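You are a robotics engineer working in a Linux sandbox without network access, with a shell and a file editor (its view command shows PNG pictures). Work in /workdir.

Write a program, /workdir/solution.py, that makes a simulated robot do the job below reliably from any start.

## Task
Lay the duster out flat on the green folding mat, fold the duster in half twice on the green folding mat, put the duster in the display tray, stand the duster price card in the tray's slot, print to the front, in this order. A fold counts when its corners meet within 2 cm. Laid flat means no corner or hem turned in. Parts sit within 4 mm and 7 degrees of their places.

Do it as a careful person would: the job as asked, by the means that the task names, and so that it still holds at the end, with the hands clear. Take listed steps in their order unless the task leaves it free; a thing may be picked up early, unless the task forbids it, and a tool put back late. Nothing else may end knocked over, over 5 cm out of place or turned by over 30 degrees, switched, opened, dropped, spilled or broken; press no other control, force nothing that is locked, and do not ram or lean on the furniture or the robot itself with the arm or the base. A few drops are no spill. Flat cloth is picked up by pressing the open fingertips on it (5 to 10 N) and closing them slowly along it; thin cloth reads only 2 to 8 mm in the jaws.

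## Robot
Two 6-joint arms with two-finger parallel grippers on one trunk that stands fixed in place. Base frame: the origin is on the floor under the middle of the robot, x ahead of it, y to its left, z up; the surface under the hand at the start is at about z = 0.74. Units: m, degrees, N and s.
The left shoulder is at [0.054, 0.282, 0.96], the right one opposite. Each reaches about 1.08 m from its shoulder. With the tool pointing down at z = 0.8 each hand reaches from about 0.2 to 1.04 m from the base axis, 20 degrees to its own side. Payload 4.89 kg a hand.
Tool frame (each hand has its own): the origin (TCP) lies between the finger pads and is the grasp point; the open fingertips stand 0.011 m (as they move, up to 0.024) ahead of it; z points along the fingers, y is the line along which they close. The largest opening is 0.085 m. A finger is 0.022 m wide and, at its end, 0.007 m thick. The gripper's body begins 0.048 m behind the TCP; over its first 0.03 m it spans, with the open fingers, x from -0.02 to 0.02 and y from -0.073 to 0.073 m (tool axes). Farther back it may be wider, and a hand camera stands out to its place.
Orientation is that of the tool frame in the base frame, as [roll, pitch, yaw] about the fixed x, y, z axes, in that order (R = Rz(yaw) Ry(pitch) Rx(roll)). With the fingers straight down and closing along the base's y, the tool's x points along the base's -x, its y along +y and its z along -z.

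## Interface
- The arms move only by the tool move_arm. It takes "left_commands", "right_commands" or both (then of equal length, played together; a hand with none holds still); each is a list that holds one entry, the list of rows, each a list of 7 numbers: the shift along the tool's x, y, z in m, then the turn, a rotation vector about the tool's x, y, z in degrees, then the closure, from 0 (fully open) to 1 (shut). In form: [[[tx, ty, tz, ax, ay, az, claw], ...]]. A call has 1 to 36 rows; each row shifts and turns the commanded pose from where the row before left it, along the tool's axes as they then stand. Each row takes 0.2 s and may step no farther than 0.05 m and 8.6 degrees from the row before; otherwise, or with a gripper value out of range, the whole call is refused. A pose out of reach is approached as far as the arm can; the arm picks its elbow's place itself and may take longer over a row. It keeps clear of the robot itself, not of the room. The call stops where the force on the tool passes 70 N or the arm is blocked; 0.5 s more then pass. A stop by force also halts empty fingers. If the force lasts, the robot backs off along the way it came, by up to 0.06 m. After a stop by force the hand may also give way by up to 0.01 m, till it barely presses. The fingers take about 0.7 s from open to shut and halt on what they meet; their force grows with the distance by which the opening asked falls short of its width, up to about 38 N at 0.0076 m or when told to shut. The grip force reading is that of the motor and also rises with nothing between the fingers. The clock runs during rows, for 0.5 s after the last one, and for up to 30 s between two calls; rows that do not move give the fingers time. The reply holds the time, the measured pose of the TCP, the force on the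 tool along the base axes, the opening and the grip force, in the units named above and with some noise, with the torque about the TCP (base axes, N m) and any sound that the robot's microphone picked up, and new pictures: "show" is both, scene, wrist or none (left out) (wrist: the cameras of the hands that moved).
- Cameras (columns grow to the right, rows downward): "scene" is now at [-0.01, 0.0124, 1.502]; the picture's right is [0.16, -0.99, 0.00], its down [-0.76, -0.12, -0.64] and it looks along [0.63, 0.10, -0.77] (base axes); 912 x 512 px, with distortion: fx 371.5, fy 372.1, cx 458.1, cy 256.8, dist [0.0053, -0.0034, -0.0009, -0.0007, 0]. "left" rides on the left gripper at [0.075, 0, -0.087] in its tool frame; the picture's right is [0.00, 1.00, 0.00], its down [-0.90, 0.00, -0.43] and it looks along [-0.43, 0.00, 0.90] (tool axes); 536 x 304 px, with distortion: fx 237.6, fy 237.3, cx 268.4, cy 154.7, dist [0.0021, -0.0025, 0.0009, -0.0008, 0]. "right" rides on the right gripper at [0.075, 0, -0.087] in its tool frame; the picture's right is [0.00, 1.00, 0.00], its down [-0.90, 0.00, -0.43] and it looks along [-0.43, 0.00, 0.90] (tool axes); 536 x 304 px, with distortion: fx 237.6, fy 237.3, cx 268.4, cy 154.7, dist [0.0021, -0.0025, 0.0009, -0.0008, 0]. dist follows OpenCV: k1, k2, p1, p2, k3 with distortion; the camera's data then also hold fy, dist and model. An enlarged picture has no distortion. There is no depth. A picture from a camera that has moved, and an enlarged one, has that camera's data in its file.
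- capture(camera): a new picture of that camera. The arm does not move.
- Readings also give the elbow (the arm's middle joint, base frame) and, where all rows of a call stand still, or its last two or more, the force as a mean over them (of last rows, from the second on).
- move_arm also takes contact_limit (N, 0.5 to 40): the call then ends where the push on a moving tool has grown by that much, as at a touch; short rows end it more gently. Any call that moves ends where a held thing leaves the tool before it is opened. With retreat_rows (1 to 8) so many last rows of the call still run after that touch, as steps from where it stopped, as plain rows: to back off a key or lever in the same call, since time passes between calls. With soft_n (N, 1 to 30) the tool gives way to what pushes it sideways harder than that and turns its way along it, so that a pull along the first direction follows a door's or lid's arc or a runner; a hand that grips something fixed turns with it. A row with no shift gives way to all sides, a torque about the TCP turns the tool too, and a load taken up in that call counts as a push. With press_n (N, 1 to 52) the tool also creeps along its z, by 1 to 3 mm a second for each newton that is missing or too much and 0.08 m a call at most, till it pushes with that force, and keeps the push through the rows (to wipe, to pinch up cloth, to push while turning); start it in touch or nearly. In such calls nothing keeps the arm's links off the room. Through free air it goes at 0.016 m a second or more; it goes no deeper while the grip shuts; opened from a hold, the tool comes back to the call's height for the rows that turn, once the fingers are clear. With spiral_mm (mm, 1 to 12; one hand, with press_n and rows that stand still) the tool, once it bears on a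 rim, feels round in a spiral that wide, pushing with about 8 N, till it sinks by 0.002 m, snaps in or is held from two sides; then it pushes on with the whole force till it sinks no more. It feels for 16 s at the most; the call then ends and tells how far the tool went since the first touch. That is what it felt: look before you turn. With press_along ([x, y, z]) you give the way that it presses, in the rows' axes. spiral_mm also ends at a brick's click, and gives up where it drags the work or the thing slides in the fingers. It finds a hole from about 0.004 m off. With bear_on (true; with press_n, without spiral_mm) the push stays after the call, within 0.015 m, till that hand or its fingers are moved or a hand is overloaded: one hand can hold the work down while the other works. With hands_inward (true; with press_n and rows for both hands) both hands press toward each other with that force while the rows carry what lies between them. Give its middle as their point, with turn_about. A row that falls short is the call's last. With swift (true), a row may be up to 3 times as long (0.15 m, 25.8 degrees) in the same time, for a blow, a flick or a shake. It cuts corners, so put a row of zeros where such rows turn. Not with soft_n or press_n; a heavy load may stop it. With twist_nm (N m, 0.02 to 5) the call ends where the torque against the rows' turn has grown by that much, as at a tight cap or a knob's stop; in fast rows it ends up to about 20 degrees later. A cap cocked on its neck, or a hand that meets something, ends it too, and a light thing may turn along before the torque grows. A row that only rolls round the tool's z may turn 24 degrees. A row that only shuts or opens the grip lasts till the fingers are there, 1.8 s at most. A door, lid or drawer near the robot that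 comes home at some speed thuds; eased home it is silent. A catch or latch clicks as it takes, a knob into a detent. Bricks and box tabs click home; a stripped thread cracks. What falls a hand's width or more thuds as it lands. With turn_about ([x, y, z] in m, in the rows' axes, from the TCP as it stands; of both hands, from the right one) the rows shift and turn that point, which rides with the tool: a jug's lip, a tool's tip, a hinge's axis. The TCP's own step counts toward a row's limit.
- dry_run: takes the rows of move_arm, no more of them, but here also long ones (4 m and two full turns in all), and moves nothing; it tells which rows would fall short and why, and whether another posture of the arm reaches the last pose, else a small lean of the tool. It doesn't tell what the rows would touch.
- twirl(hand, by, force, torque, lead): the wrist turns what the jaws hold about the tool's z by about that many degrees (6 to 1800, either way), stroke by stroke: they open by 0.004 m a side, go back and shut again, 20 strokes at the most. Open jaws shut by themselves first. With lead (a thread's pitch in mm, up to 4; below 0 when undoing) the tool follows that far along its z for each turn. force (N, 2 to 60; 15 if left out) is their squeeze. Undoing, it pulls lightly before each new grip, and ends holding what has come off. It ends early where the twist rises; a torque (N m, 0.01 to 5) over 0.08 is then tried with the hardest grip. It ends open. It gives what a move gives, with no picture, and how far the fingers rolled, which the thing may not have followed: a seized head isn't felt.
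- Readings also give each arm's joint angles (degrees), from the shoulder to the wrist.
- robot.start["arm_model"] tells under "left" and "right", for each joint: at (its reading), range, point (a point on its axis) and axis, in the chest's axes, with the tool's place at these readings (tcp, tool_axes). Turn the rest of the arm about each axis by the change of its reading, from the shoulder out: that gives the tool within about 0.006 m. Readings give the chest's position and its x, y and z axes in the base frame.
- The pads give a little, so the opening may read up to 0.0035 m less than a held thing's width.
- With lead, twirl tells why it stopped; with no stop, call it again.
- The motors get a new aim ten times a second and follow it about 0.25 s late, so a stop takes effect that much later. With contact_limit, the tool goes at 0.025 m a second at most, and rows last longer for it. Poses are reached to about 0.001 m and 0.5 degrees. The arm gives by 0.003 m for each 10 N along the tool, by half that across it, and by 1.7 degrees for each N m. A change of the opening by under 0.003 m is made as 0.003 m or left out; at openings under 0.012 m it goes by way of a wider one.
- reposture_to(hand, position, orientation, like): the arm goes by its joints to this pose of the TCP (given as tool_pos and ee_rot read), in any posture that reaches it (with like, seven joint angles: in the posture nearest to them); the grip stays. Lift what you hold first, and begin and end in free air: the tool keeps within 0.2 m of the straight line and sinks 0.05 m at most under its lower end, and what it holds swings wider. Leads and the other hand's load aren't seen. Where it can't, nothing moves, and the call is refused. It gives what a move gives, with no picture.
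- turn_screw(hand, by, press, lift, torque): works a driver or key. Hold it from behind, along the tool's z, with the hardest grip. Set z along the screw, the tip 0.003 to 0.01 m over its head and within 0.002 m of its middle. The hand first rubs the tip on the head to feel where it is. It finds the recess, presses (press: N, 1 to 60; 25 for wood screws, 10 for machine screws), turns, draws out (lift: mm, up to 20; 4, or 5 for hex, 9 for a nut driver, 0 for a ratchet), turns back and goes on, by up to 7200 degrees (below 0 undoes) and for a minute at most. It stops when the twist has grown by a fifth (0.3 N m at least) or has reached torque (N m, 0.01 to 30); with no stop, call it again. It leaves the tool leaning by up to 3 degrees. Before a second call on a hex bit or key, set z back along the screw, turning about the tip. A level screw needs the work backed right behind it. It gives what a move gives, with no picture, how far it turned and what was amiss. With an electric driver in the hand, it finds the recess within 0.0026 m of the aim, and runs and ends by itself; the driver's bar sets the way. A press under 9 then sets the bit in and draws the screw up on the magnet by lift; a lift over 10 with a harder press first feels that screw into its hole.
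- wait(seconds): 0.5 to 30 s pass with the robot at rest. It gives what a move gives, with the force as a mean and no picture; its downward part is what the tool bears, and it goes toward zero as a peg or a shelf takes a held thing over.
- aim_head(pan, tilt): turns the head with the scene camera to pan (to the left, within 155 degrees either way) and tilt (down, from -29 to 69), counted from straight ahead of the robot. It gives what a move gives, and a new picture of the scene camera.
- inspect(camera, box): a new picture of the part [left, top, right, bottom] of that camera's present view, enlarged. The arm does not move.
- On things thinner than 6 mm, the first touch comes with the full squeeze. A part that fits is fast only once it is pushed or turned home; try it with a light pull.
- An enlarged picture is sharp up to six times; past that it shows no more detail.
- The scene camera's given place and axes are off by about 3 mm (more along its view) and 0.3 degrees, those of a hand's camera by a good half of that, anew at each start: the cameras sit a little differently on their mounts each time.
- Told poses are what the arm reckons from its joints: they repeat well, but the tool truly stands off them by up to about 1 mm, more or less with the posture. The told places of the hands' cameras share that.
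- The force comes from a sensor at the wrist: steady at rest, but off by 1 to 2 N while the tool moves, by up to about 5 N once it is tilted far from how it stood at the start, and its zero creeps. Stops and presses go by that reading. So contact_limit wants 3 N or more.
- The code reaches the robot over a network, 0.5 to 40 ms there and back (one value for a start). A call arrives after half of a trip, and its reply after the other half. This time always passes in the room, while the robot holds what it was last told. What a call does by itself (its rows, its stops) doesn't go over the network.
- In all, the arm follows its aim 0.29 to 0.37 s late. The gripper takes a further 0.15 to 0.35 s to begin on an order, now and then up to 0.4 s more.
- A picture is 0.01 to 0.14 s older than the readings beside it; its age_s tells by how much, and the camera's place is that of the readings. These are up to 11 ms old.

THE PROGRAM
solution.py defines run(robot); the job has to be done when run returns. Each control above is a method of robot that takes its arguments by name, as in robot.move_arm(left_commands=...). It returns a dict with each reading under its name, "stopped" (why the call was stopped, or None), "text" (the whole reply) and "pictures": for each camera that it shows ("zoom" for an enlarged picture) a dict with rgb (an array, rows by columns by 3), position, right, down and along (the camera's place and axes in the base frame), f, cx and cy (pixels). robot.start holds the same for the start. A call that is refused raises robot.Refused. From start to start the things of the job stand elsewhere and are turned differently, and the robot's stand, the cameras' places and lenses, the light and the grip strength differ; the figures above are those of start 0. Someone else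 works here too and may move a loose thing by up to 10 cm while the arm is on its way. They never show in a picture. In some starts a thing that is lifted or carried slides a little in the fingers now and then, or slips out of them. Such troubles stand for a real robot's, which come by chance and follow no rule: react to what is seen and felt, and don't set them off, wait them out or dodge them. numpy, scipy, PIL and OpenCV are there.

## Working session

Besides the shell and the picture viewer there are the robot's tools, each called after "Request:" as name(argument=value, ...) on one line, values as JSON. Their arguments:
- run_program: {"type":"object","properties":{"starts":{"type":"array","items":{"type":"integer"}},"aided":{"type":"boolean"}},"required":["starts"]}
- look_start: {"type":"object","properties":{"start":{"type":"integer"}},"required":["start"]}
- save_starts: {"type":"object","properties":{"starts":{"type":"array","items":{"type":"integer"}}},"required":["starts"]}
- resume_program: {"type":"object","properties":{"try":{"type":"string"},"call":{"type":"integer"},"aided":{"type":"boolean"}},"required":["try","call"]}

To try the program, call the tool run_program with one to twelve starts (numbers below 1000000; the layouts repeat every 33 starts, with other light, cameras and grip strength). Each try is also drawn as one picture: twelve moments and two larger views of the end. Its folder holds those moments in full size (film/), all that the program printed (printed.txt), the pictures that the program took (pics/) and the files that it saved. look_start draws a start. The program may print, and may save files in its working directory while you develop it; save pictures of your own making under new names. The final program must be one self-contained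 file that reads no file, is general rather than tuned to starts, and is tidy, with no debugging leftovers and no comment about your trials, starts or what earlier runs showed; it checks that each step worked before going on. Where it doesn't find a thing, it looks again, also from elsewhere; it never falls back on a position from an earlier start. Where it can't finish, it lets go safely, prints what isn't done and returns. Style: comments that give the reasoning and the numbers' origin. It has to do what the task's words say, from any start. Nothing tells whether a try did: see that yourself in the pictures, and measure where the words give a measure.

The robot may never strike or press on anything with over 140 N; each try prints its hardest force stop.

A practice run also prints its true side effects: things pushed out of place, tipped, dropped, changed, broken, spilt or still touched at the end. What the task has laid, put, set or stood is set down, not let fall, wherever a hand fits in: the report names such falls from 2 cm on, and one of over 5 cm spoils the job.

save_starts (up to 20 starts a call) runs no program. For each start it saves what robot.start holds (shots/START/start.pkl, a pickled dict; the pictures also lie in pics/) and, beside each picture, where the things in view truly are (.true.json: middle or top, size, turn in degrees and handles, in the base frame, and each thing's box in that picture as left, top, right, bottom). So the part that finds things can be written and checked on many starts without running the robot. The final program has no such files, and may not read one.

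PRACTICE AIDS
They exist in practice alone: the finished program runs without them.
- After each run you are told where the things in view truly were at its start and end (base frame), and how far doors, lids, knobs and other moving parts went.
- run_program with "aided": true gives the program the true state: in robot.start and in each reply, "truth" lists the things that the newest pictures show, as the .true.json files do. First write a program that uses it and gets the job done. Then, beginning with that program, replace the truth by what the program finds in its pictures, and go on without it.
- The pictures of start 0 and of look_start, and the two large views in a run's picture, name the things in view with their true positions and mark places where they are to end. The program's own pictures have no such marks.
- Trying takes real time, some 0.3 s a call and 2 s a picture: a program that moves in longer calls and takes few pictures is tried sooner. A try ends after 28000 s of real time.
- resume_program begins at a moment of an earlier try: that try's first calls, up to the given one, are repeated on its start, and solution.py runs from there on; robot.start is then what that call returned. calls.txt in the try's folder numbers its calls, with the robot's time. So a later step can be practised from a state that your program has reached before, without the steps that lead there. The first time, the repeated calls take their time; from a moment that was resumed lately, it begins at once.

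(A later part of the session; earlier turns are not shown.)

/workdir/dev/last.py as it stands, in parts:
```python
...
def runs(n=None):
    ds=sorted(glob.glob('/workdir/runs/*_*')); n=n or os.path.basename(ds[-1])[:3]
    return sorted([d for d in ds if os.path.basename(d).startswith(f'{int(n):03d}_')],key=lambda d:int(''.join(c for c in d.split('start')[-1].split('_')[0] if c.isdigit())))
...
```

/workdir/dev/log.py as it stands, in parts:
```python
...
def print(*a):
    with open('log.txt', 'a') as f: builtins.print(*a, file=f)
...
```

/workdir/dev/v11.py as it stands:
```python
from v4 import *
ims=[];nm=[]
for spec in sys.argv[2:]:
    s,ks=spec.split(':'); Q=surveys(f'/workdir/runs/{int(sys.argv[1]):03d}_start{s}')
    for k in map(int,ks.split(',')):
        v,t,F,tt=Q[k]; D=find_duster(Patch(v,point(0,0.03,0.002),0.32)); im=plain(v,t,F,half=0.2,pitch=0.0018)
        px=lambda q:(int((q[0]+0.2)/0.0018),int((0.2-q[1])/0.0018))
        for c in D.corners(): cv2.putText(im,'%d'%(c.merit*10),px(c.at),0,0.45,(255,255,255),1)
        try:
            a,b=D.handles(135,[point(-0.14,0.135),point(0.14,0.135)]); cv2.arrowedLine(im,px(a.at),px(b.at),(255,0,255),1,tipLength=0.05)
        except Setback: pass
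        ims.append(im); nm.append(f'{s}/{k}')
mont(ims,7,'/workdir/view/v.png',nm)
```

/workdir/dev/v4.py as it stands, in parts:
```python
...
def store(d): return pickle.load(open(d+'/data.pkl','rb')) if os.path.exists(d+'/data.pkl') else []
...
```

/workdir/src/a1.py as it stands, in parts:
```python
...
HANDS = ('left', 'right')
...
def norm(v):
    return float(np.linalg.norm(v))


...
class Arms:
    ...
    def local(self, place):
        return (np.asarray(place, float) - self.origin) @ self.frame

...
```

Request:
run_program(starts=[16,13,1,5,21,22,23,25,28,29,30,31], aided=true)

```text
start 16: the program ran to its end; ended at 369 s after 222 calls; force stops 0; side effects: none; picture: runs/060_start16/film.png
truly, at the start (base frame, m): duster middle [0.847, 0.173, 0.76], its own corners [[0.857, 0.248, 0.746], [0.759, 0.187, 0.743], [0.755, 0.061, 0.743], [0.996, 0.182, 0.741]], 37% lying open; green folding mat top [0.741, 0.242, 0.742], turned -135.0 degrees; tray top [0.462, 0.04, 0.744], turned -135.0 degrees; duster price card middle [0.583, -0.11, 0.782], turned -131.0 degrees; card stand middle [0.584, -0.111, 0.752], turned -131.0 degrees; display tray middle [0.466, 0.036, 0.765], turned -135.0 degrees; travel bottle middle [0.858, 0.528, 0.793], turned -163.0 degrees
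truly, at the end (base frame, m): duster middle [0.455, 0.047, 0.748], its own corners [[0.55, 0.056, 0.745], [0.56, 0.038, 0.745], [0.565, 0.042, 0.749], [0.56, 0.043, 0.751]], 27% lying open; green folding mat top [0.741, 0.242, 0.742], turned -135.0 degrees; tray top [0.462, 0.04, 0.744], turned -135.0 degrees; duster price card middle [0.544, -0.041, 0.808], turned -135.0 degrees; display tray middle [0.466, 0.036, 0.765], turned -135.0 degrees; card stand middle [0.585, -0.111, 0.752], turned -131.0 degrees

start 13: the program ran to its end; ended at 322 s after 189 calls; force stops 0; side effects: none; picture: runs/060_start13/film.png
truly, at the start (base frame, m): duster middle [0.862, 0.154, 0.758], its own corners [[0.874, 0.239, 0.743], [0.773, 0.191, 0.759], [0.733, 0.058, 0.743], [1.007, 0.105, 0.741]], 38% lying open; green folding mat top [0.776, 0.206, 0.742], turned -135.0 degrees; tray top [0.497, 0.005, 0.744], turned -135.0 degrees; duster price card middle [0.662, -0.179, 0.782], turned -158.0 degrees; card stand middle [0.662, -0.18, 0.752], turned -158.0 degrees; travel bottle middle [0.893, 0.493, 0.793], turned -163.0 degrees; display tray middle [0.502, 0.001, 0.765], turned -135.0 degrees; price ticket middle [0.981, 0.447, 0.808], turned -135.0 degrees; travel bottle middle [0.936, 0.556, 0.793], turned -150.0 degrees; price ticket middle [1.042, 0.508, 0.808], turned -135.0 degrees
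truly, at the end (base frame, m): duster middle [0.49, 0.013, 0.748], its own corners [[0.585, 0.02, 0.745], [0.594, 0.011, 0.746], [0.6, 0.012, 0.747], [0.592, 0.01, 0.75]], 26% lying open; green folding mat top [0.776, 0.206, 0.742], turned -135.0 degrees; tray top [0.497, 0.005, 0.744], turned -135.0 degrees; duster price card middle [0.58, -0.077, 0.808], turned -135.0 degrees; display tray middle [0.502, 0.001, 0.765], turned -135.0 degrees

start 1: the program ran to its end; ended at 319 s after 187 calls; force stops 0; side effects: none; picture: runs/060_start1/film.png
truly, at the start (base frame, m): duster middle [0.764, 0.121, 0.76], its own corners [[0.751, 0.203, 0.743], [0.676, 0.111, 0.743], [0.725, -0.034, 0.743], [0.89, 0.171, 0.743]], 40% lying open; green folding mat top [0.741, 0.171, 0.742], turned -135.0 degrees; tray top [0.462, -0.03, 0.744], turned -135.0 degrees; duster price card middle [0.617, -0.2, 0.782], turned -162.0 degrees; card stand middle [0.618, -0.201, 0.752], turned -162.0 degrees; travel bottle middle [0.858, 0.457, 0.793], turned -163.0 degrees; display tray middle [0.466, -0.035, 0.765], turned -135.0 degrees; price ticket middle [0.946, 0.412, 0.808], turned -135.0 degrees; travel bottle middle [0.9, 0.521, 0.793], turned -150.0 degrees
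truly, at the end (base frame, m): duster middle [0.451, -0.025, 0.749], its own corners [[0.558, -0.026, 0.747], [0.559, -0.033, 0.75], [0.542, -0.04, 0.758], [0.55, -0.02, 0.745]], 27% lying open; green folding mat top [0.741, 0.171, 0.742], turned -135.0 degrees; tray top [0.462, -0.03, 0.744], turned -135.0 degrees; duster price card middle [0.543, -0.112, 0.808], turned -135.0 degrees; display tray middle [0.466, -0.035, 0.765], turned -135.0 degrees

start 5: the program ran to its end; ended at 430 s after 240 calls; force stops 0; side effects: none; picture: runs/060_start5/film.png
truly, at the start (base frame, m): duster middle [0.819, 0.295, 0.759], its own corners [[0.809, 0.38, 0.743], [0.731, 0.296, 0.743], [0.758, 0.161, 0.743], [0.937, 0.325, 0.743]], 41% lying open; green folding mat top [0.741, 0.313, 0.742], turned -135.0 degrees; tray top [0.462, 0.111, 0.744], turned -135.0 degrees; duster price card middle [0.662, -0.053, 0.782], turned -164.0 degrees; card stand middle [0.662, -0.054, 0.752], turned -164.0 degrees; display tray middle [0.466, 0.107, 0.765], turned -135.0 degrees; travel bottle middle [0.858, 0.599, 0.793], turned -163.0 degrees; price ticket middle [0.946, 0.553, 0.808], turned -135.0 degrees; travel bottle middle [0.9, 0.663, 0.793], turned -150.0 degrees
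truly, at the end (base frame, m): duster middle [0.449, 0.115, 0.748], its own corners [[0.553, 0.108, 0.754], [0.55, 0.117, 0.747], [0.555, 0.113, 0.751], [0.554, 0.107, 0.75]], 27% lying open; green folding mat top [0.741, 0.313, 0.742], turned -135.0 degrees; tray top [0.462, 0.111, 0.744], turned -135.0 degrees; duster price card middle [0.544, 0.029, 0.808], turned -135.0 degrees; display tray middle [0.466, 0.107, 0.765], turned -135.0 degrees

start 21: the program ran to its end; ended at 481 s after 261 calls; force stops 0; side effects: none; picture: runs/060_start21/film.png
truly, at the start (base frame, m): duster middle [0.776, 0.111, 0.758], its own corners [[0.771, 0.201, 0.743], [0.69, 0.124, 0.743], [0.672, -0.011, 0.741], [0.883, 0.097, 0.767]], 34% lying open; green folding mat top [0.776, 0.206, 0.742], turned -135.0 degrees; tray top [0.497, 0.005, 0.744], turned -135.0 degrees; duster price card middle [0.808, -0.112, 0.782], turned -166.0 degrees; travel bottle middle [0.893, 0.493, 0.793], turned -163.0 degrees; price ticket middle [0.981, 0.447, 0.808], turned -135.0 degrees; travel bottle middle [0.936, 0.556, 0.793], turned -150.0 degrees; price ticket middle [1.042, 0.508, 0.808], turned -135.0 degrees; travel bottle middle [0.999, 0.599, 0.793], turned -95.0 degrees
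truly, at the end (base frame, m): duster middle [0.809, 0.154, 0.75], its own corners [[0.783, 0.007, 0.778], [0.84, 0.201, 0.743], [0.732, 0.336, 0.746], [0.959, 0.212, 0.749]], 46% lying open; green folding mat top [0.776, 0.206, 0.742], turned -135.0 degrees; tray top [0.497, 0.005, 0.744], turned -135.0 degrees; duster price card middle [0.808, -0.112, 0.782], turned -166.0 degrees

start 22: the program ran to its end; ended at 586 s after 320 calls; force stops 0; side effects: none; picture: runs/060_start22/film.png
truly, at the start (base frame, m): duster middle [0.774, 0.198, 0.76], its own corners [[0.764, 0.285, 0.743], [0.678, 0.181, 0.755], [0.702, 0.074, 0.743], [0.891, 0.237, 0.743]], 38% lying open; green folding mat top [0.741, 0.242, 0.742], turned -135.0 degrees; tray top [0.462, 0.04, 0.744], turned -135.0 degrees; duster price card middle [0.571, -0.114, 0.782], turned -114.0 degrees; card stand middle [0.572, -0.114, 0.752], turned -114.0 degrees; display tray middle [0.466, 0.036, 0.765], turned -135.0 degrees; travel bottle middle [0.858, 0.528, 0.793], turned -163.0 degrees; travel bottle middle [0.9, 0.592, 0.793], turned -150.0 degrees; price ticket middle [0.946, 0.483, 0.808], turned -135.0 degrees
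truly, at the end (base frame, m): duster middle [0.738, 0.107, 0.757], its own corners [[0.795, 0.077, 0.752], [0.764, 0.23, 0.743], [0.807, 0.235, 0.752], [0.778, 0.121, 0.746]], 29% lying open; green folding mat top [0.741, 0.242, 0.742], turned -135.0 degrees; tray top [0.462, 0.04, 0.744], turned -135.0 degrees; duster price card middle [0.571, -0.114, 0.782], turned -114.0 degrees; card stand middle [0.572, -0.114, 0.752], turned -114.0 degrees; display tray middle [0.466, 0.036, 0.765], turned -135.0 degrees

start 23: the program ran to its end; ended at 292 s after 171 calls; force stops 0; side effects: none; picture: runs/060_start23/film.png
truly, at the start (base frame, m): duster middle [0.77, 0.163, 0.761], its own corners [[0.779, 0.255, 0.743], [0.683, 0.187, 0.743], [0.677, 0.07, 0.743], [0.829, 0.189, 0.778]], 35% lying open; green folding mat top [0.741, 0.171, 0.742], turned -135.0 degrees; tray top [0.462, -0.03, 0.744], turned -135.0 degrees; duster price card middle [0.567, -0.178, 0.782], turned -133.0 degrees; card stand middle [0.568, -0.179, 0.752], turned -133.0 degrees; display tray middle [0.466, -0.035, 0.765], turned -135.0 degrees; travel bottle middle [0.858, 0.457, 0.793], turned -163.0 degrees
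truly, at the end (base frame, m): duster middle [0.455, -0.022, 0.748], its own corners [[0.558, -0.023, 0.747], [0.562, -0.025, 0.75], [0.561, -0.023, 0.758], [0.551, -0.019, 0.745]], 27% lying open; green folding mat top [0.741, 0.171, 0.742], turned -135.0 degrees; tray top [0.462, -0.03, 0.744], turned -135.0 degrees; duster price card middle [0.544, -0.113, 0.808], turned -135.0 degrees; display tray middle [0.466, -0.035, 0.765], turned -135.0 degrees; card stand middle [0.567, -0.178, 0.752], turned -132.0 degrees

start 25: the program ran to its end; ended at 287 s after 164 calls; force stops 0; side effects: none; picture: runs/060_start25/film.png
truly, at the start (base frame, m): duster middle [0.813, 0.167, 0.759], its own corners [[0.812, 0.264, 0.743], [0.716, 0.144, 0.743], [0.749, 0.057, 0.743], [0.936, 0.177, 0.743]], 38% lying open; green folding mat top [0.741, 0.171, 0.742], turned -135.0 degrees; tray top [0.462, -0.03, 0.744], turned -135.0 degrees; duster price card middle [0.614, -0.143, 0.782], turned -125.0 degrees; card stand middle [0.615, -0.144, 0.752], turned -125.0 degrees; display tray middle [0.466, -0.035, 0.765], turned -135.0 degrees
truly, at the end (base frame, m): duster middle [0.452, -0.024, 0.752], its own corners [[0.556, -0.023, 0.745], [0.558, -0.029, 0.746], [0.558, -0.027, 0.747], [0.539, -0.033, 0.745]], 26% lying open; green folding mat top [0.741, 0.171, 0.742], turned -135.0 degrees; tray top [0.462, -0.03, 0.744], turned -135.0 degrees; duster price card middle [0.543, -0.113, 0.808], turned -135.0 degrees; display tray middle [0.466, -0.035, 0.765], turned -135.0 degrees

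start 28: the program ran to its end; ended at 298 s after 174 calls; force stops 0; side effects: none; picture: runs/060_start28/film.png
truly, at the start (base frame, m): duster middle [0.821, 0.212, 0.758], its own corners [[0.812, 0.308, 0.743], [0.74, 0.215, 0.743], [0.788, 0.048, 0.743], [0.943, 0.267, 0.743]], 41% lying open; green folding mat top [0.776, 0.206, 0.742], turned -135.0 degrees; tray top [0.497, 0.005, 0.744], turned -135.0 degrees; duster price card middle [0.711, -0.173, 0.782], turned -126.0 degrees; display tray middle [0.502, 0.001, 0.765], turned -135.0 degrees; card stand middle [0.712, -0.173, 0.752], turned -126.0 degrees; travel bottle middle [0.893, 0.493, 0.793], turned -163.0 degrees; price ticket middle [0.981, 0.447, 0.808], turned -135.0 degrees; travel bottle middle [0.936, 0.556, 0.793], turned -150.0 degrees
truly, at the end (base frame, m): duster middle [0.487, 0.012, 0.748], its own corners [[0.593, 0.011, 0.748], [0.595, 0.009, 0.75], [0.591, 0.009, 0.758], [0.584, 0.013, 0.745]], 27% lying open; green folding mat top [0.776, 0.206, 0.742], turned -135.0 degrees; tray top [0.497, 0.005, 0.744], turned -135.0 degrees; duster price card middle [0.579, -0.078, 0.808], turned -135.0 degrees; display tray middle [0.502, 0.001, 0.765], turned -135.0 degrees

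start 29: the program ran to its end; ended at 265 s after 163 calls; force stops 0; side effects: none; picture: runs/060_start29/film.png
truly, at the start (base frame, m): duster middle [0.777, 0.102, 0.761], its own corners [[0.753, 0.193, 0.743], [0.712, 0.078, 0.754], [0.738, -0.035, 0.743], [0.876, 0.162, 0.743]], 34% lying open; green folding mat top [0.741, 0.171, 0.742], turned -135.0 degrees; tray top [0.462, -0.03, 0.744], turned -135.0 degrees; duster price card middle [0.746, -0.186, 0.782], turned -117.0 degrees; travel bottle middle [0.858, 0.457, 0.793], turned -163.0 degrees; card stand middle [0.747, -0.187, 0.752], turned -117.0 degrees; price ticket middle [0.946, 0.412, 0.808], turned -135.0 degrees; travel bottle middle [0.9, 0.521, 0.793], turned -150.0 degrees; display tray middle [0.466, -0.035, 0.765], turned -135.0 degrees; price ticket middle [1.007, 0.473, 0.808], turned -135.0 degrees; travel bottle middle [0.964, 0.564, 0.793], turned -95.0 degrees
truly, at the end (base frame, m): duster middle [0.45, -0.029, 0.749], its own corners [[0.556, -0.038, 0.745], [0.556, -0.042, 0.748], [0.554, -0.038, 0.754], [0.542, -0.017, 0.745]], 27% lying open; green folding mat top [0.741, 0.171, 0.742], turned -135.0 degrees; tray top [0.462, -0.03, 0.744], turned -135.0 degrees; duster price card middle [0.544, -0.112, 0.808], turned -135.0 degrees; display tray middle [0.466, -0.035, 0.765], turned -135.0 degrees

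start 30: the program ran to its end; ended at 330 s after 192 calls; force stops 0; side effects: none; picture: runs/060_start30/film.png
truly, at the start (base frame, m): duster middle [0.783, 0.081, 0.76], its own corners [[0.767, 0.168, 0.743], [0.692, 0.089, 0.743], [0.765, -0.044, 0.743], [0.815, 0.116, 0.774]], 36% lying open; green folding mat top [0.776, 0.136, 0.742], turned -135.0 degrees; tray top [0.497, -0.066, 0.744], turned -135.0 degrees; duster price card middle [0.641, -0.152, 0.782], turned -136.0 degrees; card stand middle [0.642, -0.153, 0.752], turned -136.0 degrees; display tray middle [0.502, -0.07, 0.765], turned -135.0 degrees
truly, at the end (base frame, m): duster middle [0.485, -0.058, 0.748], its own corners [[0.588, -0.059, 0.745], [0.592, -0.063, 0.747], [0.589, -0.062, 0.749], [0.557, -0.055, 0.745]], 27% lying open; green folding mat top [0.776, 0.136, 0.742], turned -135.0 degrees; tray top [0.497, -0.066, 0.744], turned -135.0 degrees; duster price card middle [0.578, -0.148, 0.808], turned -135.0 degrees; display tray middle [0.501, -0.07, 0.765], turned -135.0 degrees; card stand middle [0.641, -0.152, 0.752], turned -136.0 degrees

start 31: the program ran to its end; ended at 418 s after 232 calls; force stops 0; side effects: none; picture: runs/060_start31/film.png
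truly, at the start (base frame, m): duster middle [0.86, 0.166, 0.761], its own corners [[0.848, 0.268, 0.745], [0.767, 0.133, 0.743], [0.778, 0.098, 0.762], [0.985, 0.194, 0.743]], 32% lying open; green folding mat top [0.776, 0.206, 0.742], turned -135.0 degrees; tray top [0.497, 0.005, 0.744], turned -135.0 degrees; duster price card middle [0.764, -0.145, 0.782], turned -104.0 degrees; display tray middle [0.502, 0.001, 0.765], turned -135.0 degrees; card stand middle [0.765, -0.145, 0.752], turned -104.0 degrees
truly, at the end (base frame, m): duster middle [0.485, 0.01, 0.748], its own corners [[0.586, 0.007, 0.759], [0.583, 0.022, 0.745], [0.591, 0.01, 0.749], [0.586, 0.005, 0.758]], 28% lying open; green folding mat top [0.776, 0.206, 0.742], turned -135.0 degrees; tray top [0.497, 0.005, 0.744], turned -135.0 degrees; duster price card middle [0.578, -0.078, 0.808], turned -135.0 degrees; display tray middle [0.501, 0.001, 0.765], turned -135.0 degrees
```

```bash
cd /workdir; python3 dev/sm.py 60
```

```text
1: 0:N/0.38 UP 1:N/0.9 OFF0 2:N/0.81 PULL 3:0/1.0 STEP0 4:1/0.5[2,7] STEP1 5:1/0.5[7,11] 6:2/0.26<15> g9 STEP2again 7:2/0.26<14> g2 STEP2 8:none<25> TRAY:2/0.25<25> g9 tap [ 0.127  0.14 -16.152] THE DUSTER LIE END t 318.6 real 1470

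5: 0:N/0.39 UP 1:N/0.75 OFF0 2:N/0.79 PULL 3:N/0.99 OFF1 4:N/0.85 PULL 5:N/0.91 OFF1 6:N/0.84 PULL 7:0/1.0 STEP0 8:1/0.5[4,5] STEP1 9:1/0.5[3,7] 10:2/0.26<13> g12 STEP2again 11:2/0.26<12> g9 STEP2 12:none<12> TRAY:2/0.26<12> g6 tap [ -0.244 -0.069 -17.  ] THE DUSTER LIE END t 430.1 real 1954

13: 0:N/0.38 UP 1:N/0.81 OFF0 2:N/0.72 PULL 3:N/0.82 OFF1 4:N/0.86 PULL 5:0/1.01 STEP0 6:1/0.5[2,3] STEP1 7:1/0.5[3,6] 8:2/0.26<9> g8 STEP2 9:none<17> TRAY:2/0.26<17> g8 tap [-0.3  -0.059 0.853] spiral [ -0.866  0.931 -17.647] THE DUSTER LIE END t 321.9 real 1435

16: 0:N/0.34 UP 1:N/0.77 OFF0 2:N/0.72 PULL 3:N/0.88 OFF1 4:N/0.79 PULL 5:0/0.99 STEP0 6:1/0.5[4,7] STEP1 7:1/0.5[4,8] 8:2/0.26<18> g12 STEP2again 9:2/0.25<14> g7 STEP2 10:N/0.04<21> TRAY:2/0.25<21> g3 tap [ -0.598 -0.368 -20.6 ] THE DUSTER LIE END t 368.9 real 1697

21: 0:N/0.34 UP 1:N/0.74 OFF0 2:N/0.76 PULL 3:N/0.95 OFF1 4:N/0.82 PULL 5:0/1.01 STEP0 6:1/0.51[4,11] STEP1 7:1/0.51[5,12] !the right hand did not get both layers! 8:N/0.41[2,22] SHAKE 9:N/0.22[84,43,69,101] UP 10:N/0.41 UP 11:N/0.56 UP 12:N/0.45 UP !the right hand cannot get at the duster t! 13:N/0.45 UP !the right hand cannot get at the duster t! 14:N/0.45 UP !the right hand cannot get at the duster t! NOT DONE: THE  END t 480.8 real 1982

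22: 0:N/0.39 UP 1:N/0.86 OFF0 2:N/0.81 PULL 3:0/1.0 STEP0 4:1/0.5[4,15] STEP1 5:1/0.5[4,12] 6:N/0.27<29> SHAKE 7:N/0.29[37,42] UP 8:N/0.32[33,50] UP 9:N/0.43[16,241] UP 10:N/0.41 UP 11:N/0.28 UP 12:N/0.39 UP 13:N/0.38 SHAKE 14:N/0.28[156,44,118,48] UP !the duster no longer lies where it was se! NOT DONE: THE  END t 585.6 real 2625

23: 0:N/0.34 UP 1:N/0.78 OFF0 2:N/0.8 PULL 3:0/0.99 STEP0 4:1/0.5[13,14] STEP1 5:1/0.5[12,14] 6:2/0.25<14> g2 STEP2 7:N/0.04<17> TRAY:2/0.25<17> g2 tap [ 0.127 -0.294 1.65 ] spiral [ 0.693 -0.294 -16.05 ] THE DUSTER LIE END t 291.7 real 1146

25: 0:N/0.36 UP 1:N/0.78 OFF0 2:N/0.83 PULL 3:0/0.99 STEP0 4:1/0.5[3,4] STEP1 5:1/0.5[7,10] 6:2/0.26<11> g8 STEP2 7:none<20> TRAY:2/0.24<20> g5 tap [-0.184 -0.195 0.8 ] spiral [ 0.452  0.724 -17.1 ] THE DUSTER LIE END t 287.2 real 1210

28: 0:N/0.4 UP 1:N/0.87 OFF0 2:N/0.81 PULL 3:0/1.0 STEP0 4:1/0.5[6,13] STEP1 5:1/0.51[7,16] 6:2/0.25<13> g4 STEP2 7:none<15> TRAY:2/0.25<15> g1 tap [0.505 0.112 1.5 ] spiral [ 0.646 -0.596 -16.6 ] THE DUSTER LIE END t 298.1 real 1246

29: 0:N/0.32 UP 1:N/0.79 OFF0 2:N/0.85 PULL 3:0/1.0 STEP0 4:1/0.5[4,10] STEP1 5:1/0.5[5,15] 6:2/0.26<14> g6 STEP2 7:none<29> TRAY:2/0.25<29> g3 tap [ -0.18  -0.148 -17.55 ] THE DUSTER LIE END t 264.7 real 1176

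30: 0:N/0.35 UP 1:N/0.8 OFF0 2:N/0.81 PULL 3:0/1.0 STEP0 4:1/0.5[7,12] STEP1 5:1/0.5[10,17] 6:2/0.26<16> g12 STEP2again 7:2/0.26<35> g4 STEP2 8:none<35> TRAY:2/0.26<35> g1 tap [-0.688 0.103 0.6 ] spiral [ -0.193 -1.099 -17.1 ] THE DUSTER LIE END t 329.8 real 1473

31: 0:N/0.31[41,156] UP 1:N/0.75 OFF0 2:N/0.75 PULL 3:N/0.95 OFF1 4:N/0.79 PULL 5:N/0.93 OFF1 6:N/0.81 PULL 7:0/0.99 STEP0 8:1/0.5[3,7] STEP1 9:1/0.49[3,5] 10:1/0.49[4,7] 11:2/0.26<18> g7 STEP2 12:none<22> TRAY:2/0.26<22> g4 tap [-0.07  0.279 0.25 ] spiral [ 0.708 -1.347 -17.45 ] THE DUSTER LIE END t 418.1 real 1727
```

```bash
cd /workdir; cat > dev/g1.py <<'EOF'
from v4 import *
# corners (B1,B2,T2,T1) relative to the top one, on the mat, hanging and in the tray
def order(S):
    """layer order from the flat state: the front half ends below; the half that was at the back at first is the upper one of fold 1"""
    o=None
    for e in S:
        t=e['truth'].get('duster')
        if e['tag']=='survey1' and t and t['lies_open']>0.95:
            c=Fr(e['frame']).local(t['own_corners']); m=c.mean(0)
            f=lambda sx,sy:int(np.argmax(sx*(c[:,0]-m[0])+sy*(c[:,1]-m[1])))
            o=[f(-1,1),f(-1,-1),f(1,-1),f(1,1)]
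        yield e,o
for n in sys.argv[1].split(','):
  for d in runs(n):
    if len(sys.argv)>2 and d.split('start')[-1] not in sys.argv[2].split(','): continue
    S=store(d); out=[]; last=None
    for e,o in order(S):
        t=e['truth'].get('duster')
        if not t or o is None: continue
        c=Fr(e['frame']).local(t['own_corners'])[o]
        if np.linalg.norm(c[:,None]-c,axis=-1).max()>0.07: continue
        hang=t['top_z']>0.85
        if not hang and e['tag'] not in('survey1',): continue
        if last is not None and np.abs(c-last).max()<0.001: continue
        last=c; r=((c-c.mean(0))*1000).round().astype(int)
        w=[round(e['now'][h+'_grip_width']*1000,1) for h in HANDS]
        out.append(('  hang%s u%s z%s'%(w,r[:,0],r[:,2]) if hang else '  %s %2d u%s v%s z%s'%('tray' if c[0,0]>0.2 else 'mat ',np.linalg.norm(c[:,None]-c,axis=-1).max()*1000,r[:,0],r[:,1],(c[:,2]*1000).round().astype(int))))
    if out: print(d[-12:]); print('\n'.join(out))
EOF
python3 dev/g1.py 60
```

```text
s/060_start1
  hang[4.1, 6.5] u[  4 -11   0   8] z[ 2  1 -4  2]
  mat  14 u[ 1 -6 -1  6] v[-4 -1  4  1] z[ 1  3  6 11]
  hang[6.7, 3.6] u[ 2 -5 -3  6] z[ 7 -5 -5  3]
  mat  14 u[-2 -1  1  2] v[-9  4  4  0] z[ 1  3  5 11]
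  hang[6.5, 4.1] u[ 0 -4  0  4] z[ 5 -5 -4  4]
  tray 25 u[-5 -7 -2 14] v[-8  1  7  0] z[ 3  5  8 16]
s/060_start5
  hang[4.0, 4.0] u[ 5 -8  0  3] z[-1  2 -1 -1]
  mat  13 u[-1 -6  2  5] v[-2 -3  2  2] z[ 1  5  4 11]
  hang[6.4, 3.2] u[ 4 -1  2 -5] z[ 3 -4 -2  3]
  mat  12 u[-3 -1  4  1] v[-6  2  4  0] z[ 2  5  4 11]
  hang[4.4, 3.6] u[-2 -3  4  1] z[ 2 -3 -2  2]
  tray 11 u[-2 -3  2  2] v[-6  0  4  2] z[ 5  9  8 12]
/060_start13
  hang[4.3, 5.6] u[ 5  1 -5 -1] z[ 1 -1 -2  2]
  mat   8 u[ 1  1 -4  2] v[-4  1  2  1] z[1 3 4 6]
  hang[6.5, 5.3] u[ 1  3 -2 -2] z[ 2 -5 -4  6]
  tray 17 u[ 1  1 -4  3] v[-10   2   6   2] z[3 4 5 8]
/060_start16
  hang[3.1, 2.7] u[  6   4 -11   1] z[-4 -3  0  6]
  mat  18 u[  5   7 -11  -2] v[-1  2  0 -2] z[1 2 5 6]
  hang[3.7, 3.7] u[ 14   2 -10  -5] z[ 1 -4 -3  5]
  mat  14 u[-2  7 -4  0] v[-7  4  4 -2] z[1 1 7 8]
  hang[6.1, 3.7] u[ 1  3 -4  0] z[ 4 -4 -4  4]
  tray 20 u[-2  4 -2  0] v[-14   6   6   2] z[3 3 7 9]
/060_start22
  hang[3.6, 5.2] u[  4 -15   2   9] z[-1  3 -8  5]
  mat  29 u[  1 -13   3  10] v[-3 -8 11 -1] z[ 1  3  4 20]
/060_start23
  hang[6.0, 4.8] u[ 7 -6 -3  2] z[ 3 -3 -3  4]
  mat  14 u[ 0 -1  0  1] v[-5  2  5 -2] z[ 1  3  5 15]
  hang[6.5, 3.2] u[ 7 -2 -1 -4] z[ 5 -5 -4  5]
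  tray 16 u[ 2  0 -1 -2] v[-7  0  5  2] z[ 3  5  8 16]
/060_start25
  hang[7.1, 2.8] u[ 3 -7  1  3] z[ 3 -4 -5  6]
  mat  11 u[ 1 -3  1  1] v[-5  3  6 -4] z[1 3 5 9]
  hang[4.7, 3.7] u[14 -5 -4 -5] z[ 2 -3 -3  4]
  tray 20 u[13 -6 -3 -4] v[-6 -1  4  3] z[3 3 4 5]
/060_start28
  hang[4.4, 3.6] u[ 3 -5 -2  3] z[ 2 -1 -2  0]
  mat  12 u[ 2 -2 -3  4] v[-2 -1  1  1] z[ 1  3  5 13]
  hang[6.8, 4.1] u[ 1 -4  1  1] z[ 4 -4 -3  2]
  tray 15 u[ 3 -2 -2  1] v[-7  1  4  1] z[ 3  6  8 16]
/060_start29
  hang[4.3, 4.3] u[ 5 -7 -3  5] z[ 2 -1 -2  1]
  mat  13 u[ 0 -4 -2  7] v[-2  0  2  0] z[ 2  4  6 13]
  hang[1.9, 5.3] u[-5  0  0  4] z[ 7 -5 -5  4]
  tray 28 u[-5  0  3  2] v[-19   6   9   4] z[ 3  3  6 12]
/060_start30
  hang[4.4, 5.3] u[  9 -10  -5   6] z[ 1  1 -2  0]
  mat  15 u[-1 -5 -3  9] v[-6 -2  4  3] z[1 3 4 6]
  hang[7.1, 5.3] u[15 -3 -8 -4] z[ 4 -7 -3  6]
  mat  35 u[16 -5 -7 -4] v[-18   7   8   3] z[1 2 4 6]
  hang[3.9, 3.9] u[12 -5 -4 -4] z[10 -5 -7  2]
  tray 34 u[13 -5 -5 -4] v[-20   4  10   7] z[3 3 5 7]
/060_start31
  hang[5.6, 4.3] u[ 2 -4  1  1] z[ 0 -6  2  4]
  mat  17 u[-3 -3  4  3] v[-2  3  1 -2] z[ 1  6 17 17]
  hang[6.5, 5.6] u[-2 -5  7  0] z[ 1 -8  2  4]
  tray 21 u[-5 -2  5  3] v[-10   4   4   2] z[ 3  7 16 17]
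```

```bash
cd /workdir; python3 dev/g1.py 50,51,52,53 | awk '/start/{if(n>2)printf "%s",buf; buf=$0"\n"; n=0; next}{buf=buf $0"\n"; n++} END{if(n>2)printf "%s",buf}'
```

```text
s/050_start0
  hang[3.6, 3.1] u[-3 -3  9 -3] z[ 18 -12 -11   4]
  mat  59 u[17 -7 -3 -7] v[-39  15  16   9] z[ 1  1  8 18]
  hang[2.5, 3.9] u[ 0  2  5 -7] z[ 19 -13 -10   5]
s/050_start3
  hang[2.3, 2.0] u[  7 -10  -3   7] z[ 0  2 -1  0]
  mat  18 u[ 0 -5 -6 12] v[-4  1  0  2] z[ 1  3  9 11]
  hang[4.3, 2.3] u[ 1 -5 -1  5] z[ 2 -1 -3  3]
s/050_start5
  hang[3.6, 4.0] u[ 3  3  0 -6] z[ 11 -10 -10   9]
  mat  42 u[12 -1 -1 -9] v[-25  11  15   0] z[ 1  1  5 15]
  mat  47 u[ 8 -5 -4  1] v[-28  10  14   4] z[ 1 12 19 27]
/050_start32
  hang[4.0, 3.2] u[-2 -1  4 -2] z[  6 -10  -3   7]
  mat  16 u[-4  0  2  1] v[-9  5  5 -1] z[1 4 6 7]
  hang[3.6, 3.2] u[-1 -1  3 -1] z[ 4 -6 -4  5]
/050_start33
  hang[4.3, 2.8] u[-5  3  8 -7] z[ 16 -13 -10   7]
  mat  32 u[-5  5  4 -3] v[-20  11  11  -2] z[1 1 4 6]
  hang[2.4, 3.2] u[-6  6  7 -7] z[ 17 -13 -12   9]
/050_start99
  hang[3.9, 3.2] u[-3  4  6 -7] z[ 15 -10  -9   5]
  mat  44 u[11 -1 -1 -9] v[-29  13  13   3] z[7 1 3 9]
  hang[2.8, 3.2] u[ -3   5  10 -11] z[ 17 -12 -12   7]
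050_start165
  hang[5.9, 3.2] u[ 2 -1  2 -3] z[ 9 -8 -4  3]
  mat  18 u[-5  1  2  1] v[-10   6   6  -1] z[ 1  5  7 11]
  mat  40 u[ 6 -5  1 -2] v[-11 -14  -2  27] z[1 3 3 1]
050_start231
  hang[3.6, 2.8] u[-1  0  3 -2] z[ 7 -6 -5  5]
  mat  18 u[-5  1  3  0] v[-11   6   6  -1] z[1 3 6 7]
  mat  34 u[-1 -1  0  2] v[-15 -10   7  19] z[1 2 2 1]
s/051_start0
  hang[6.4, 3.1] u[ 6 -9 -2  5] z[ 1 -3 -2  4]
  mat  13 u[ 1 -4 -1  4] v[-6  2  3  1] z[ 1  3  6 12]
  hang[5.6, 3.1] u[ 2 -6 -1  5] z[ 3 -2 -2  2]
  hang[5.6, 3.1] u[ 3 -6 -1  4] z[ 3 -2 -2  2]
s/051_start2
  hang[5.9, 3.5] u[  4  -2 -10   7] z[ 3 -3 -3  4]
  mat  15 u[ 5 -2 -7  5] v[-6  3  3  0] z[1 2 3 7]
  hang[4.8, 2.9] u[ 2 -2 -7  6] z[ 4 -3 -3  3]
s/051_start3
  hang[4.3, 3.5] u[ 4 -6  1  0] z[ 0  1 -4  2]
  mat  13 u[-1 -2  2  1] v[-6 -1  6  1] z[1 3 5 8]
  hang[5.9, 4.3] u[-2 -3  0  5] z[ 3 -3 -3  2]
s/051_start5
  hang[4.8, 4.0] u[ 10 -14  -7  11] z[ 4 -1 -5  2]
  mat  18 u[ 7 -7 -5  4] v[-2 -1  4 -1] z[ 1  4  5 18]
  hang[3.6, 4.0] u[ 6 -6 -3  3] z[ 2 -3 -4  4]
  hang[3.6, 4.0] u[ 6 -7 -2  3] z[ 2 -3 -4  5]
/051_start26
  hang[5.5, 3.3] u[ 2 -5  0  2] z[ 3 -4 -3  4]
  mat   9 u[ 1 -1 -1  1] v[-4  2  4 -2] z[1 3 7 8]
  mat  42 u[ 11   9   1 -21] v[-21  -7  21   7] z[1 2 2 1]
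/051_start27
  hang[6.0, 3.9] u[ 6 -1 -6  2] z[ 0 -2 -2  4]
  mat   6 u[ 2 -1 -4  2] v[-1  1  1 -1] z[1 2 4 6]
  hang[4.5, 3.3] u[ 4  0 -5  2] z[-1 -2 -1  4]
/051_start32
  hang[6.0, 3.6] u[ 6 -9 -4  7] z[-1 -1 -2  3]
  mat  19 u[ 4 -4 -9 10] v[-1  0  0  1] z[1 3 7 6]
  hang[6.8, 4.0] u[ 3 -4 -3  3] z[ 0 -1 -3  4]
/051_start33
  hang[4.3, 2.8] u[  7 -14  -1   9] z[-3 -1 -3  6]
  mat  19 u[ 0 -6 -1  7] v[-3  0  4 -1] z[ 1  3  6 18]
  hang[4.1, 4.1] u[ 0 -5 -1  5] z[ 1 -3 -3  6]
/051_start66
  hang[6.0, 5.3] u[ 4 -4 -1  1] z[ 1 -2 -1  2]
  mat  10 u[-1 -1  0  2] v[-4  1  2  1] z[1 3 6 9]
  hang[4.4, 5.3] u[ 6 -2 -1 -4] z[ 0 -3 -2  4]
  hang[4.4, 5.3] u[ 6 -2 -1 -4] z[ 0 -3 -2  4]
051_start165
  hang[4.9, 5.9] u[ 5 -6 -1  1] z[-1 -1 -1  2]
  mat  13 u[-1 -4  0  5] v[-4  1  3  1] z[ 1  3  8 12]
  hang[4.0, 4.0] u[ 2 -4  2  0] z[ 2 -4 -3  6]
  hang[4.0, 4.0] u[ 2 -3  1  0] z[ 2 -4 -4  5]
s/053_start1
  mat  52 u[ 6 -8 -2  5] v[-28  -8  11  25] z[1 1 1 1]
  hang[3.1, 4.8] u[  7  -6 -10   9] z[-3 -5  2  6]
  mat  16 u[ 4 -4 -7  7] v[-2  3 -1  0] z[ 1  3 13 14]
  hang[4.1, 3.6] u[-2 -3 -5 10] z[ 1 -6 -4  9]
  mat  16 u[-1 -1 -2  5] v[-4  4  4 -4] z[ 1  3 12 16]
s/053_start6
  hang[4.5, 5.1] u[ 5 -2 -7  4] z[-2 -3  3  2]
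  mat   7 u[ 3  0 -4  2] v[ 0  3 -1 -2] z[1 3 3 6]
  mat   9 u[ 2  1 -3  0] v[-4  5  2 -4] z[1 3 3 5]
  mat  17 u[ 2  4 -2 -4] v[-9  8  6 -5] z[1 1 5 5]
  mat  19 u[ 5  3 -4 -5] v[-10  10   5  -5] z[1 1 4 4]
  hang[4.8, 2.6] u[ 9 -7 -1  0] z[ 2 -6 -3  8]
s/053_start7
  hang[4.8, 3.2] u[-1 -5  2  4] z[ 1 -8 -2  8]
  mat  18 u[-3 -1  2  2] v[-6  5  6 -5] z[ 1  2 10 17]
  hang[3.7, 5.3] u[ 0 -4  3  1] z[ 2 -4 -3  6]
  tray 13 u[-1 -2  2  1] v[-5  1  4  1] z[ 3  5 12 14]
/053_start11
  hang[3.2, 4.0] u[  4  -4 -10   9] z[-2 -2  1  4]
  mat  15 u[ 2 -1 -8  7] v[-3  1  0  1] z[1 3 8 5]
  hang[4.0, 4.0] u[ 5 -2 -4  1] z[-2 -5 -3 10]
  mat  10 u[ 2 -1 -2  2] v[-2  3  5 -5] z[1 3 6 7]
/053_start13
  hang[4.3, 1.5] u[ 22   7 -21  -8] z[-6 -5  2 10]
  mat  41 u[ 18  16 -24 -10] v[ 0  5  0 -5] z[1 3 1 9]
  hang[5.3, 3.7] u[-3 -4  7  0] z[ 4 -4 -4  5]
  mat  15 u[-4  1  4 -1] v[-7  3  6 -2] z[3 3 7 8]
  hang[4.3, 4.3] u[-1 -1  5 -2] z[ 2 -4 -3  4]
  mat  10 u[-3  1  2  0] v[-5  1  4 -1] z[3 4 6 8]
  hang[6.5, 4.3] u[-1 -2  6 -3] z[ 2 -3 -3  3]
/053_start24
  hang[4.4, 6.0] u[  7 -11   3   1] z[ 4 -3 -6  4]
  mat  11 u[ 1 -7  3  3] v[-4  0  5 -1] z[1 3 5 8]
  hang[7.2, 3.6] u[ 4 -3  3 -3] z[ 3 -5 -3  5]
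  tray  9 u[ 1 -3  1  1] v[-6  1  3  1] z[3 5 7 9]
```

```bash
cd /workdir; cat > dev/g2.py <<'EOF'
from v4 import *
for n in sys.argv[1].split(','):
  for d in runs(n):
    S=store(d); o=None; prev=None; out=[]
    for e in S:
        t=e['truth'].get('duster')
        if e['tag']!='survey1' or not t: continue
        c=Fr(e['frame']).local(t['own_corners']); m=c.mean(0)
        if t['lies_open']>0.95:
            f=lambda sx,sy:int(np.argmax(sx*(c[:,0]-m[0])+sy*(c[:,1]-m[1])))
            o=[f(-1,1),f(-1,-1),f(1,-1),f(1,1)]; continue
        if o is None: continue
        c=c[o]
        if norm(c[0]-c[1])<0.04 and norm(c[1]-c[2])>0.25: out.append('F%s B%s'%(((c[0]-c[1])*1000).round().astype(int),((c[3]-c[2])*1000).round().astype(int)))
    if out: print(d.split('start')[-1].rjust(3),' | '.join(out[:3]))
EOF
python3 dev/g2.py 51,53,60
```

```text
  0 F[-1  0  2] B[4 1 5] | F[1 5 2] B[ 2 -5  5]
  2 F[ 0 -4  1] B[-1 -4  1] | F[1 1 2] B[-1 -9  2]
  3 F[-1 -4  1] B[ 1 -2  5] | F[1 0 2] B[ 3 -7  4]
  5 F[ 6  4 11] B[ 5 -2 15] | F[ 9  8 11] B[ 3 -6 13]
 26 F[0 1 2] B[-2  1  2] | F[3 7 2] B[-1 -6  1]
 27 F[ 2 -5  1] B[-2 -4  2] | F[4 4 1] B[ 1 -6  3]
 32 F[-1  0  2] B[ 6 -1  2] | F[-1  5  2] B[ 5 -6  2]
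 33 F[-4  0  1] B[ 4 -1 12] | F[0 6 2] B[ 1 -7  6]
 66 F[-1  0  2] B[0 0 2] | F[1 6 2] B[ 0 -7  1]
 99 F[-1 -2  2] B[-1 -2  6] | F[3 4 2] B[ 0 -8  5]
165 F[-2 -2  2] B[ 2 -2  7] | F[4 4 2] B[  2 -11   5]
231 F[-3 -1  2] B[2 1 2] | F[1 4 2] B[ 1 -6  2]
  1 F[ 0 -3  1] B[1 1 7] | F[3 0 2] B[ 1 -5  6] | F[ 1 -6  1] B[ 1 -5  4]
  4 F[-1 -1  2] B[-1  6  3] | F[7 3 2] B[ 0 -1  3]
  6 F[-1 -4  2] B[-1 -1  1] | F[1 1 2] B[ 1 -4  2] | F[1 3 2] B[ 4 -6  2]
  7 F[ 0 -3  1] B[ 1 -3  5] | F[1 6 2] B[ 1 -9  2]
  9 F[ 1 -3  4] B[ -7 -10   0] | F[3 3 2] B[ -1 -13   1]
 10 F[ 0 -6  2] B[ 4 -6 10]
 11 F[ 1 -6  0] B[-1 -4  1] | F[ 2 -4  1] B[ 1 -8  1]
 12 F[-1 -1  3] B[ 1 -1  5] | F[6 4 3] B[ 2 -8  4]
 13 F[ 1 -7  0] B[-2 -2  6] | F[ 2 -4  1] B[ 0 -6  5] | F[ 2 -2  1] B[ 0 -7  4]
 14 F[4 6 7] B[ 6 -1 11]
 24 F[10  9 13] B[1 0 2] | F[13 12 13] B[ 2 -5  2]
  1 F[1 1 2] B[ 0 -3  6] | F[5 5 2] B[ 1 -8  7]
  5 F[ 1 -4  2] B[-1  1  5] | F[1 1 2] B[-1 -2  7]
 13 F[ 1 -3  1] B[ 0 -1  2] | F[ 3 -1  0] B[ 0 -6  2]
 16 F[ 0 -7  1] B[-1 -4  1] | F[ 1 -4  1] B[ 2 -8  0]
 21 F[ 4 -2  1] B[ 0 -7  8] | F[ 5 -1  1] B[ 3 -8  8]
 22 F[ 0 -4  1] B[ 5 -6 13] | F[2 2 2] B[  3 -10   7]
 23 F[ 2  2 13] B[ 5  1 13] | F[ 5  8 11] B[ 4 -5 10]
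 25 F[2 2 2] B[1 0 3] | F[4 8 2] B[ 1 -6  2]
 28 F[-1 -2  6] B[ 1 -8 10] | F[4 1 6] B[  3 -13   9]
 29 F[ 3 -3  1] B[ 0 -7  7] | F[4 2 2] B[  1 -13   7]
 30 F[ 3  4 11] B[-2 -6  1] | F[ 6 11 11] B[  1 -10   2]
 31 F[-6  1  2] B[-1 -1  2] | F[-4  4  1] B[ 0 -3  0] | F[-2  6  1] B[-1 -4 -1]
```

```bash
cd /workdir; grep -A16 "^STEP 1" runs/060_start21/log.txt | cut -c1-200; grep -B1 -A12 "^STEP 0" runs/060_start22/log.txt | cut -c1-200; python3 dev/v11.py 60 21:6,7,8,9,10,11,12 22:6,7,8,9,10,11,12
```

```text
STEP 1 
  bare 0.002 0
  offset [ 2 -1] 0.002
SURVEY 36 call 121 t 215.1 folds 1 area 0.51 at [106 -18] 0.0 sides [157 317 155 314] bows [4 2 3 4] | open 0.52 top 10 true [  5 314  12 306]
  bare 0.009 0
  offset [1 0] 0.001
 stance 0 ('left', 180, array([30., -0.]))
  offset [ 3 -1] 0.001
 squeeze [0.0027]
 squeeze [0.0]
 squeeze [0.0]
Setback: the right hand did not get both layers
SURVEY 41 call 144 t 270.8 folds None area 0.41 at [88 -9] -2.0 sides [152 290 153 251] bows [ 6 10  4 27] | open 0.43 top 53 true [  2 249  22 230]
SHAKE
 stance 0 ('left', 28, array([0., 0.]))
  offset [1 4] 0.002
 squeeze [0.0027]
SURVEY 18 call 61 t 102.5 folds 0 area 1.0 at [ 4 -3] 1.0 sides [314 318 310 313] bows [3 3 4 4] miss [1 3 6 4] | open 1.0 top 13 true [318 314 308 315]
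STEP 0 
 stance 0 ('left', 181, array([0., 0.])) ('right', -179, array([0., 0.]))
  offset [-1  2] 0.001
  offset [-1 -1] 0.001
 squeeze [0.0024, 0.0024]
 taut 0.1 0.293:3.4 0.292:2.1
 taut 0.2 0.285:0.2 0.293:3.4 0.292:2.5
SURVEY 23 call 85 t 148.1 folds 1 area 0.5 at [106 -18] 0.0 sides [155 315 155 317] bows [2 1 3 3] | open 0.53 top 16 true [314  15 312   4]
STEP 1 
  bare -0.002 0
  offset [-1  1] 0.001
SURVEY 27 call 93 t 161.8 folds 1 area 0.5 at [106 -17] 1.0 sides [154 316 155 313] bows [3 2 2 3] | open 0.52 top 17 true [314  12 302   4]
  bare 0.015 0
```

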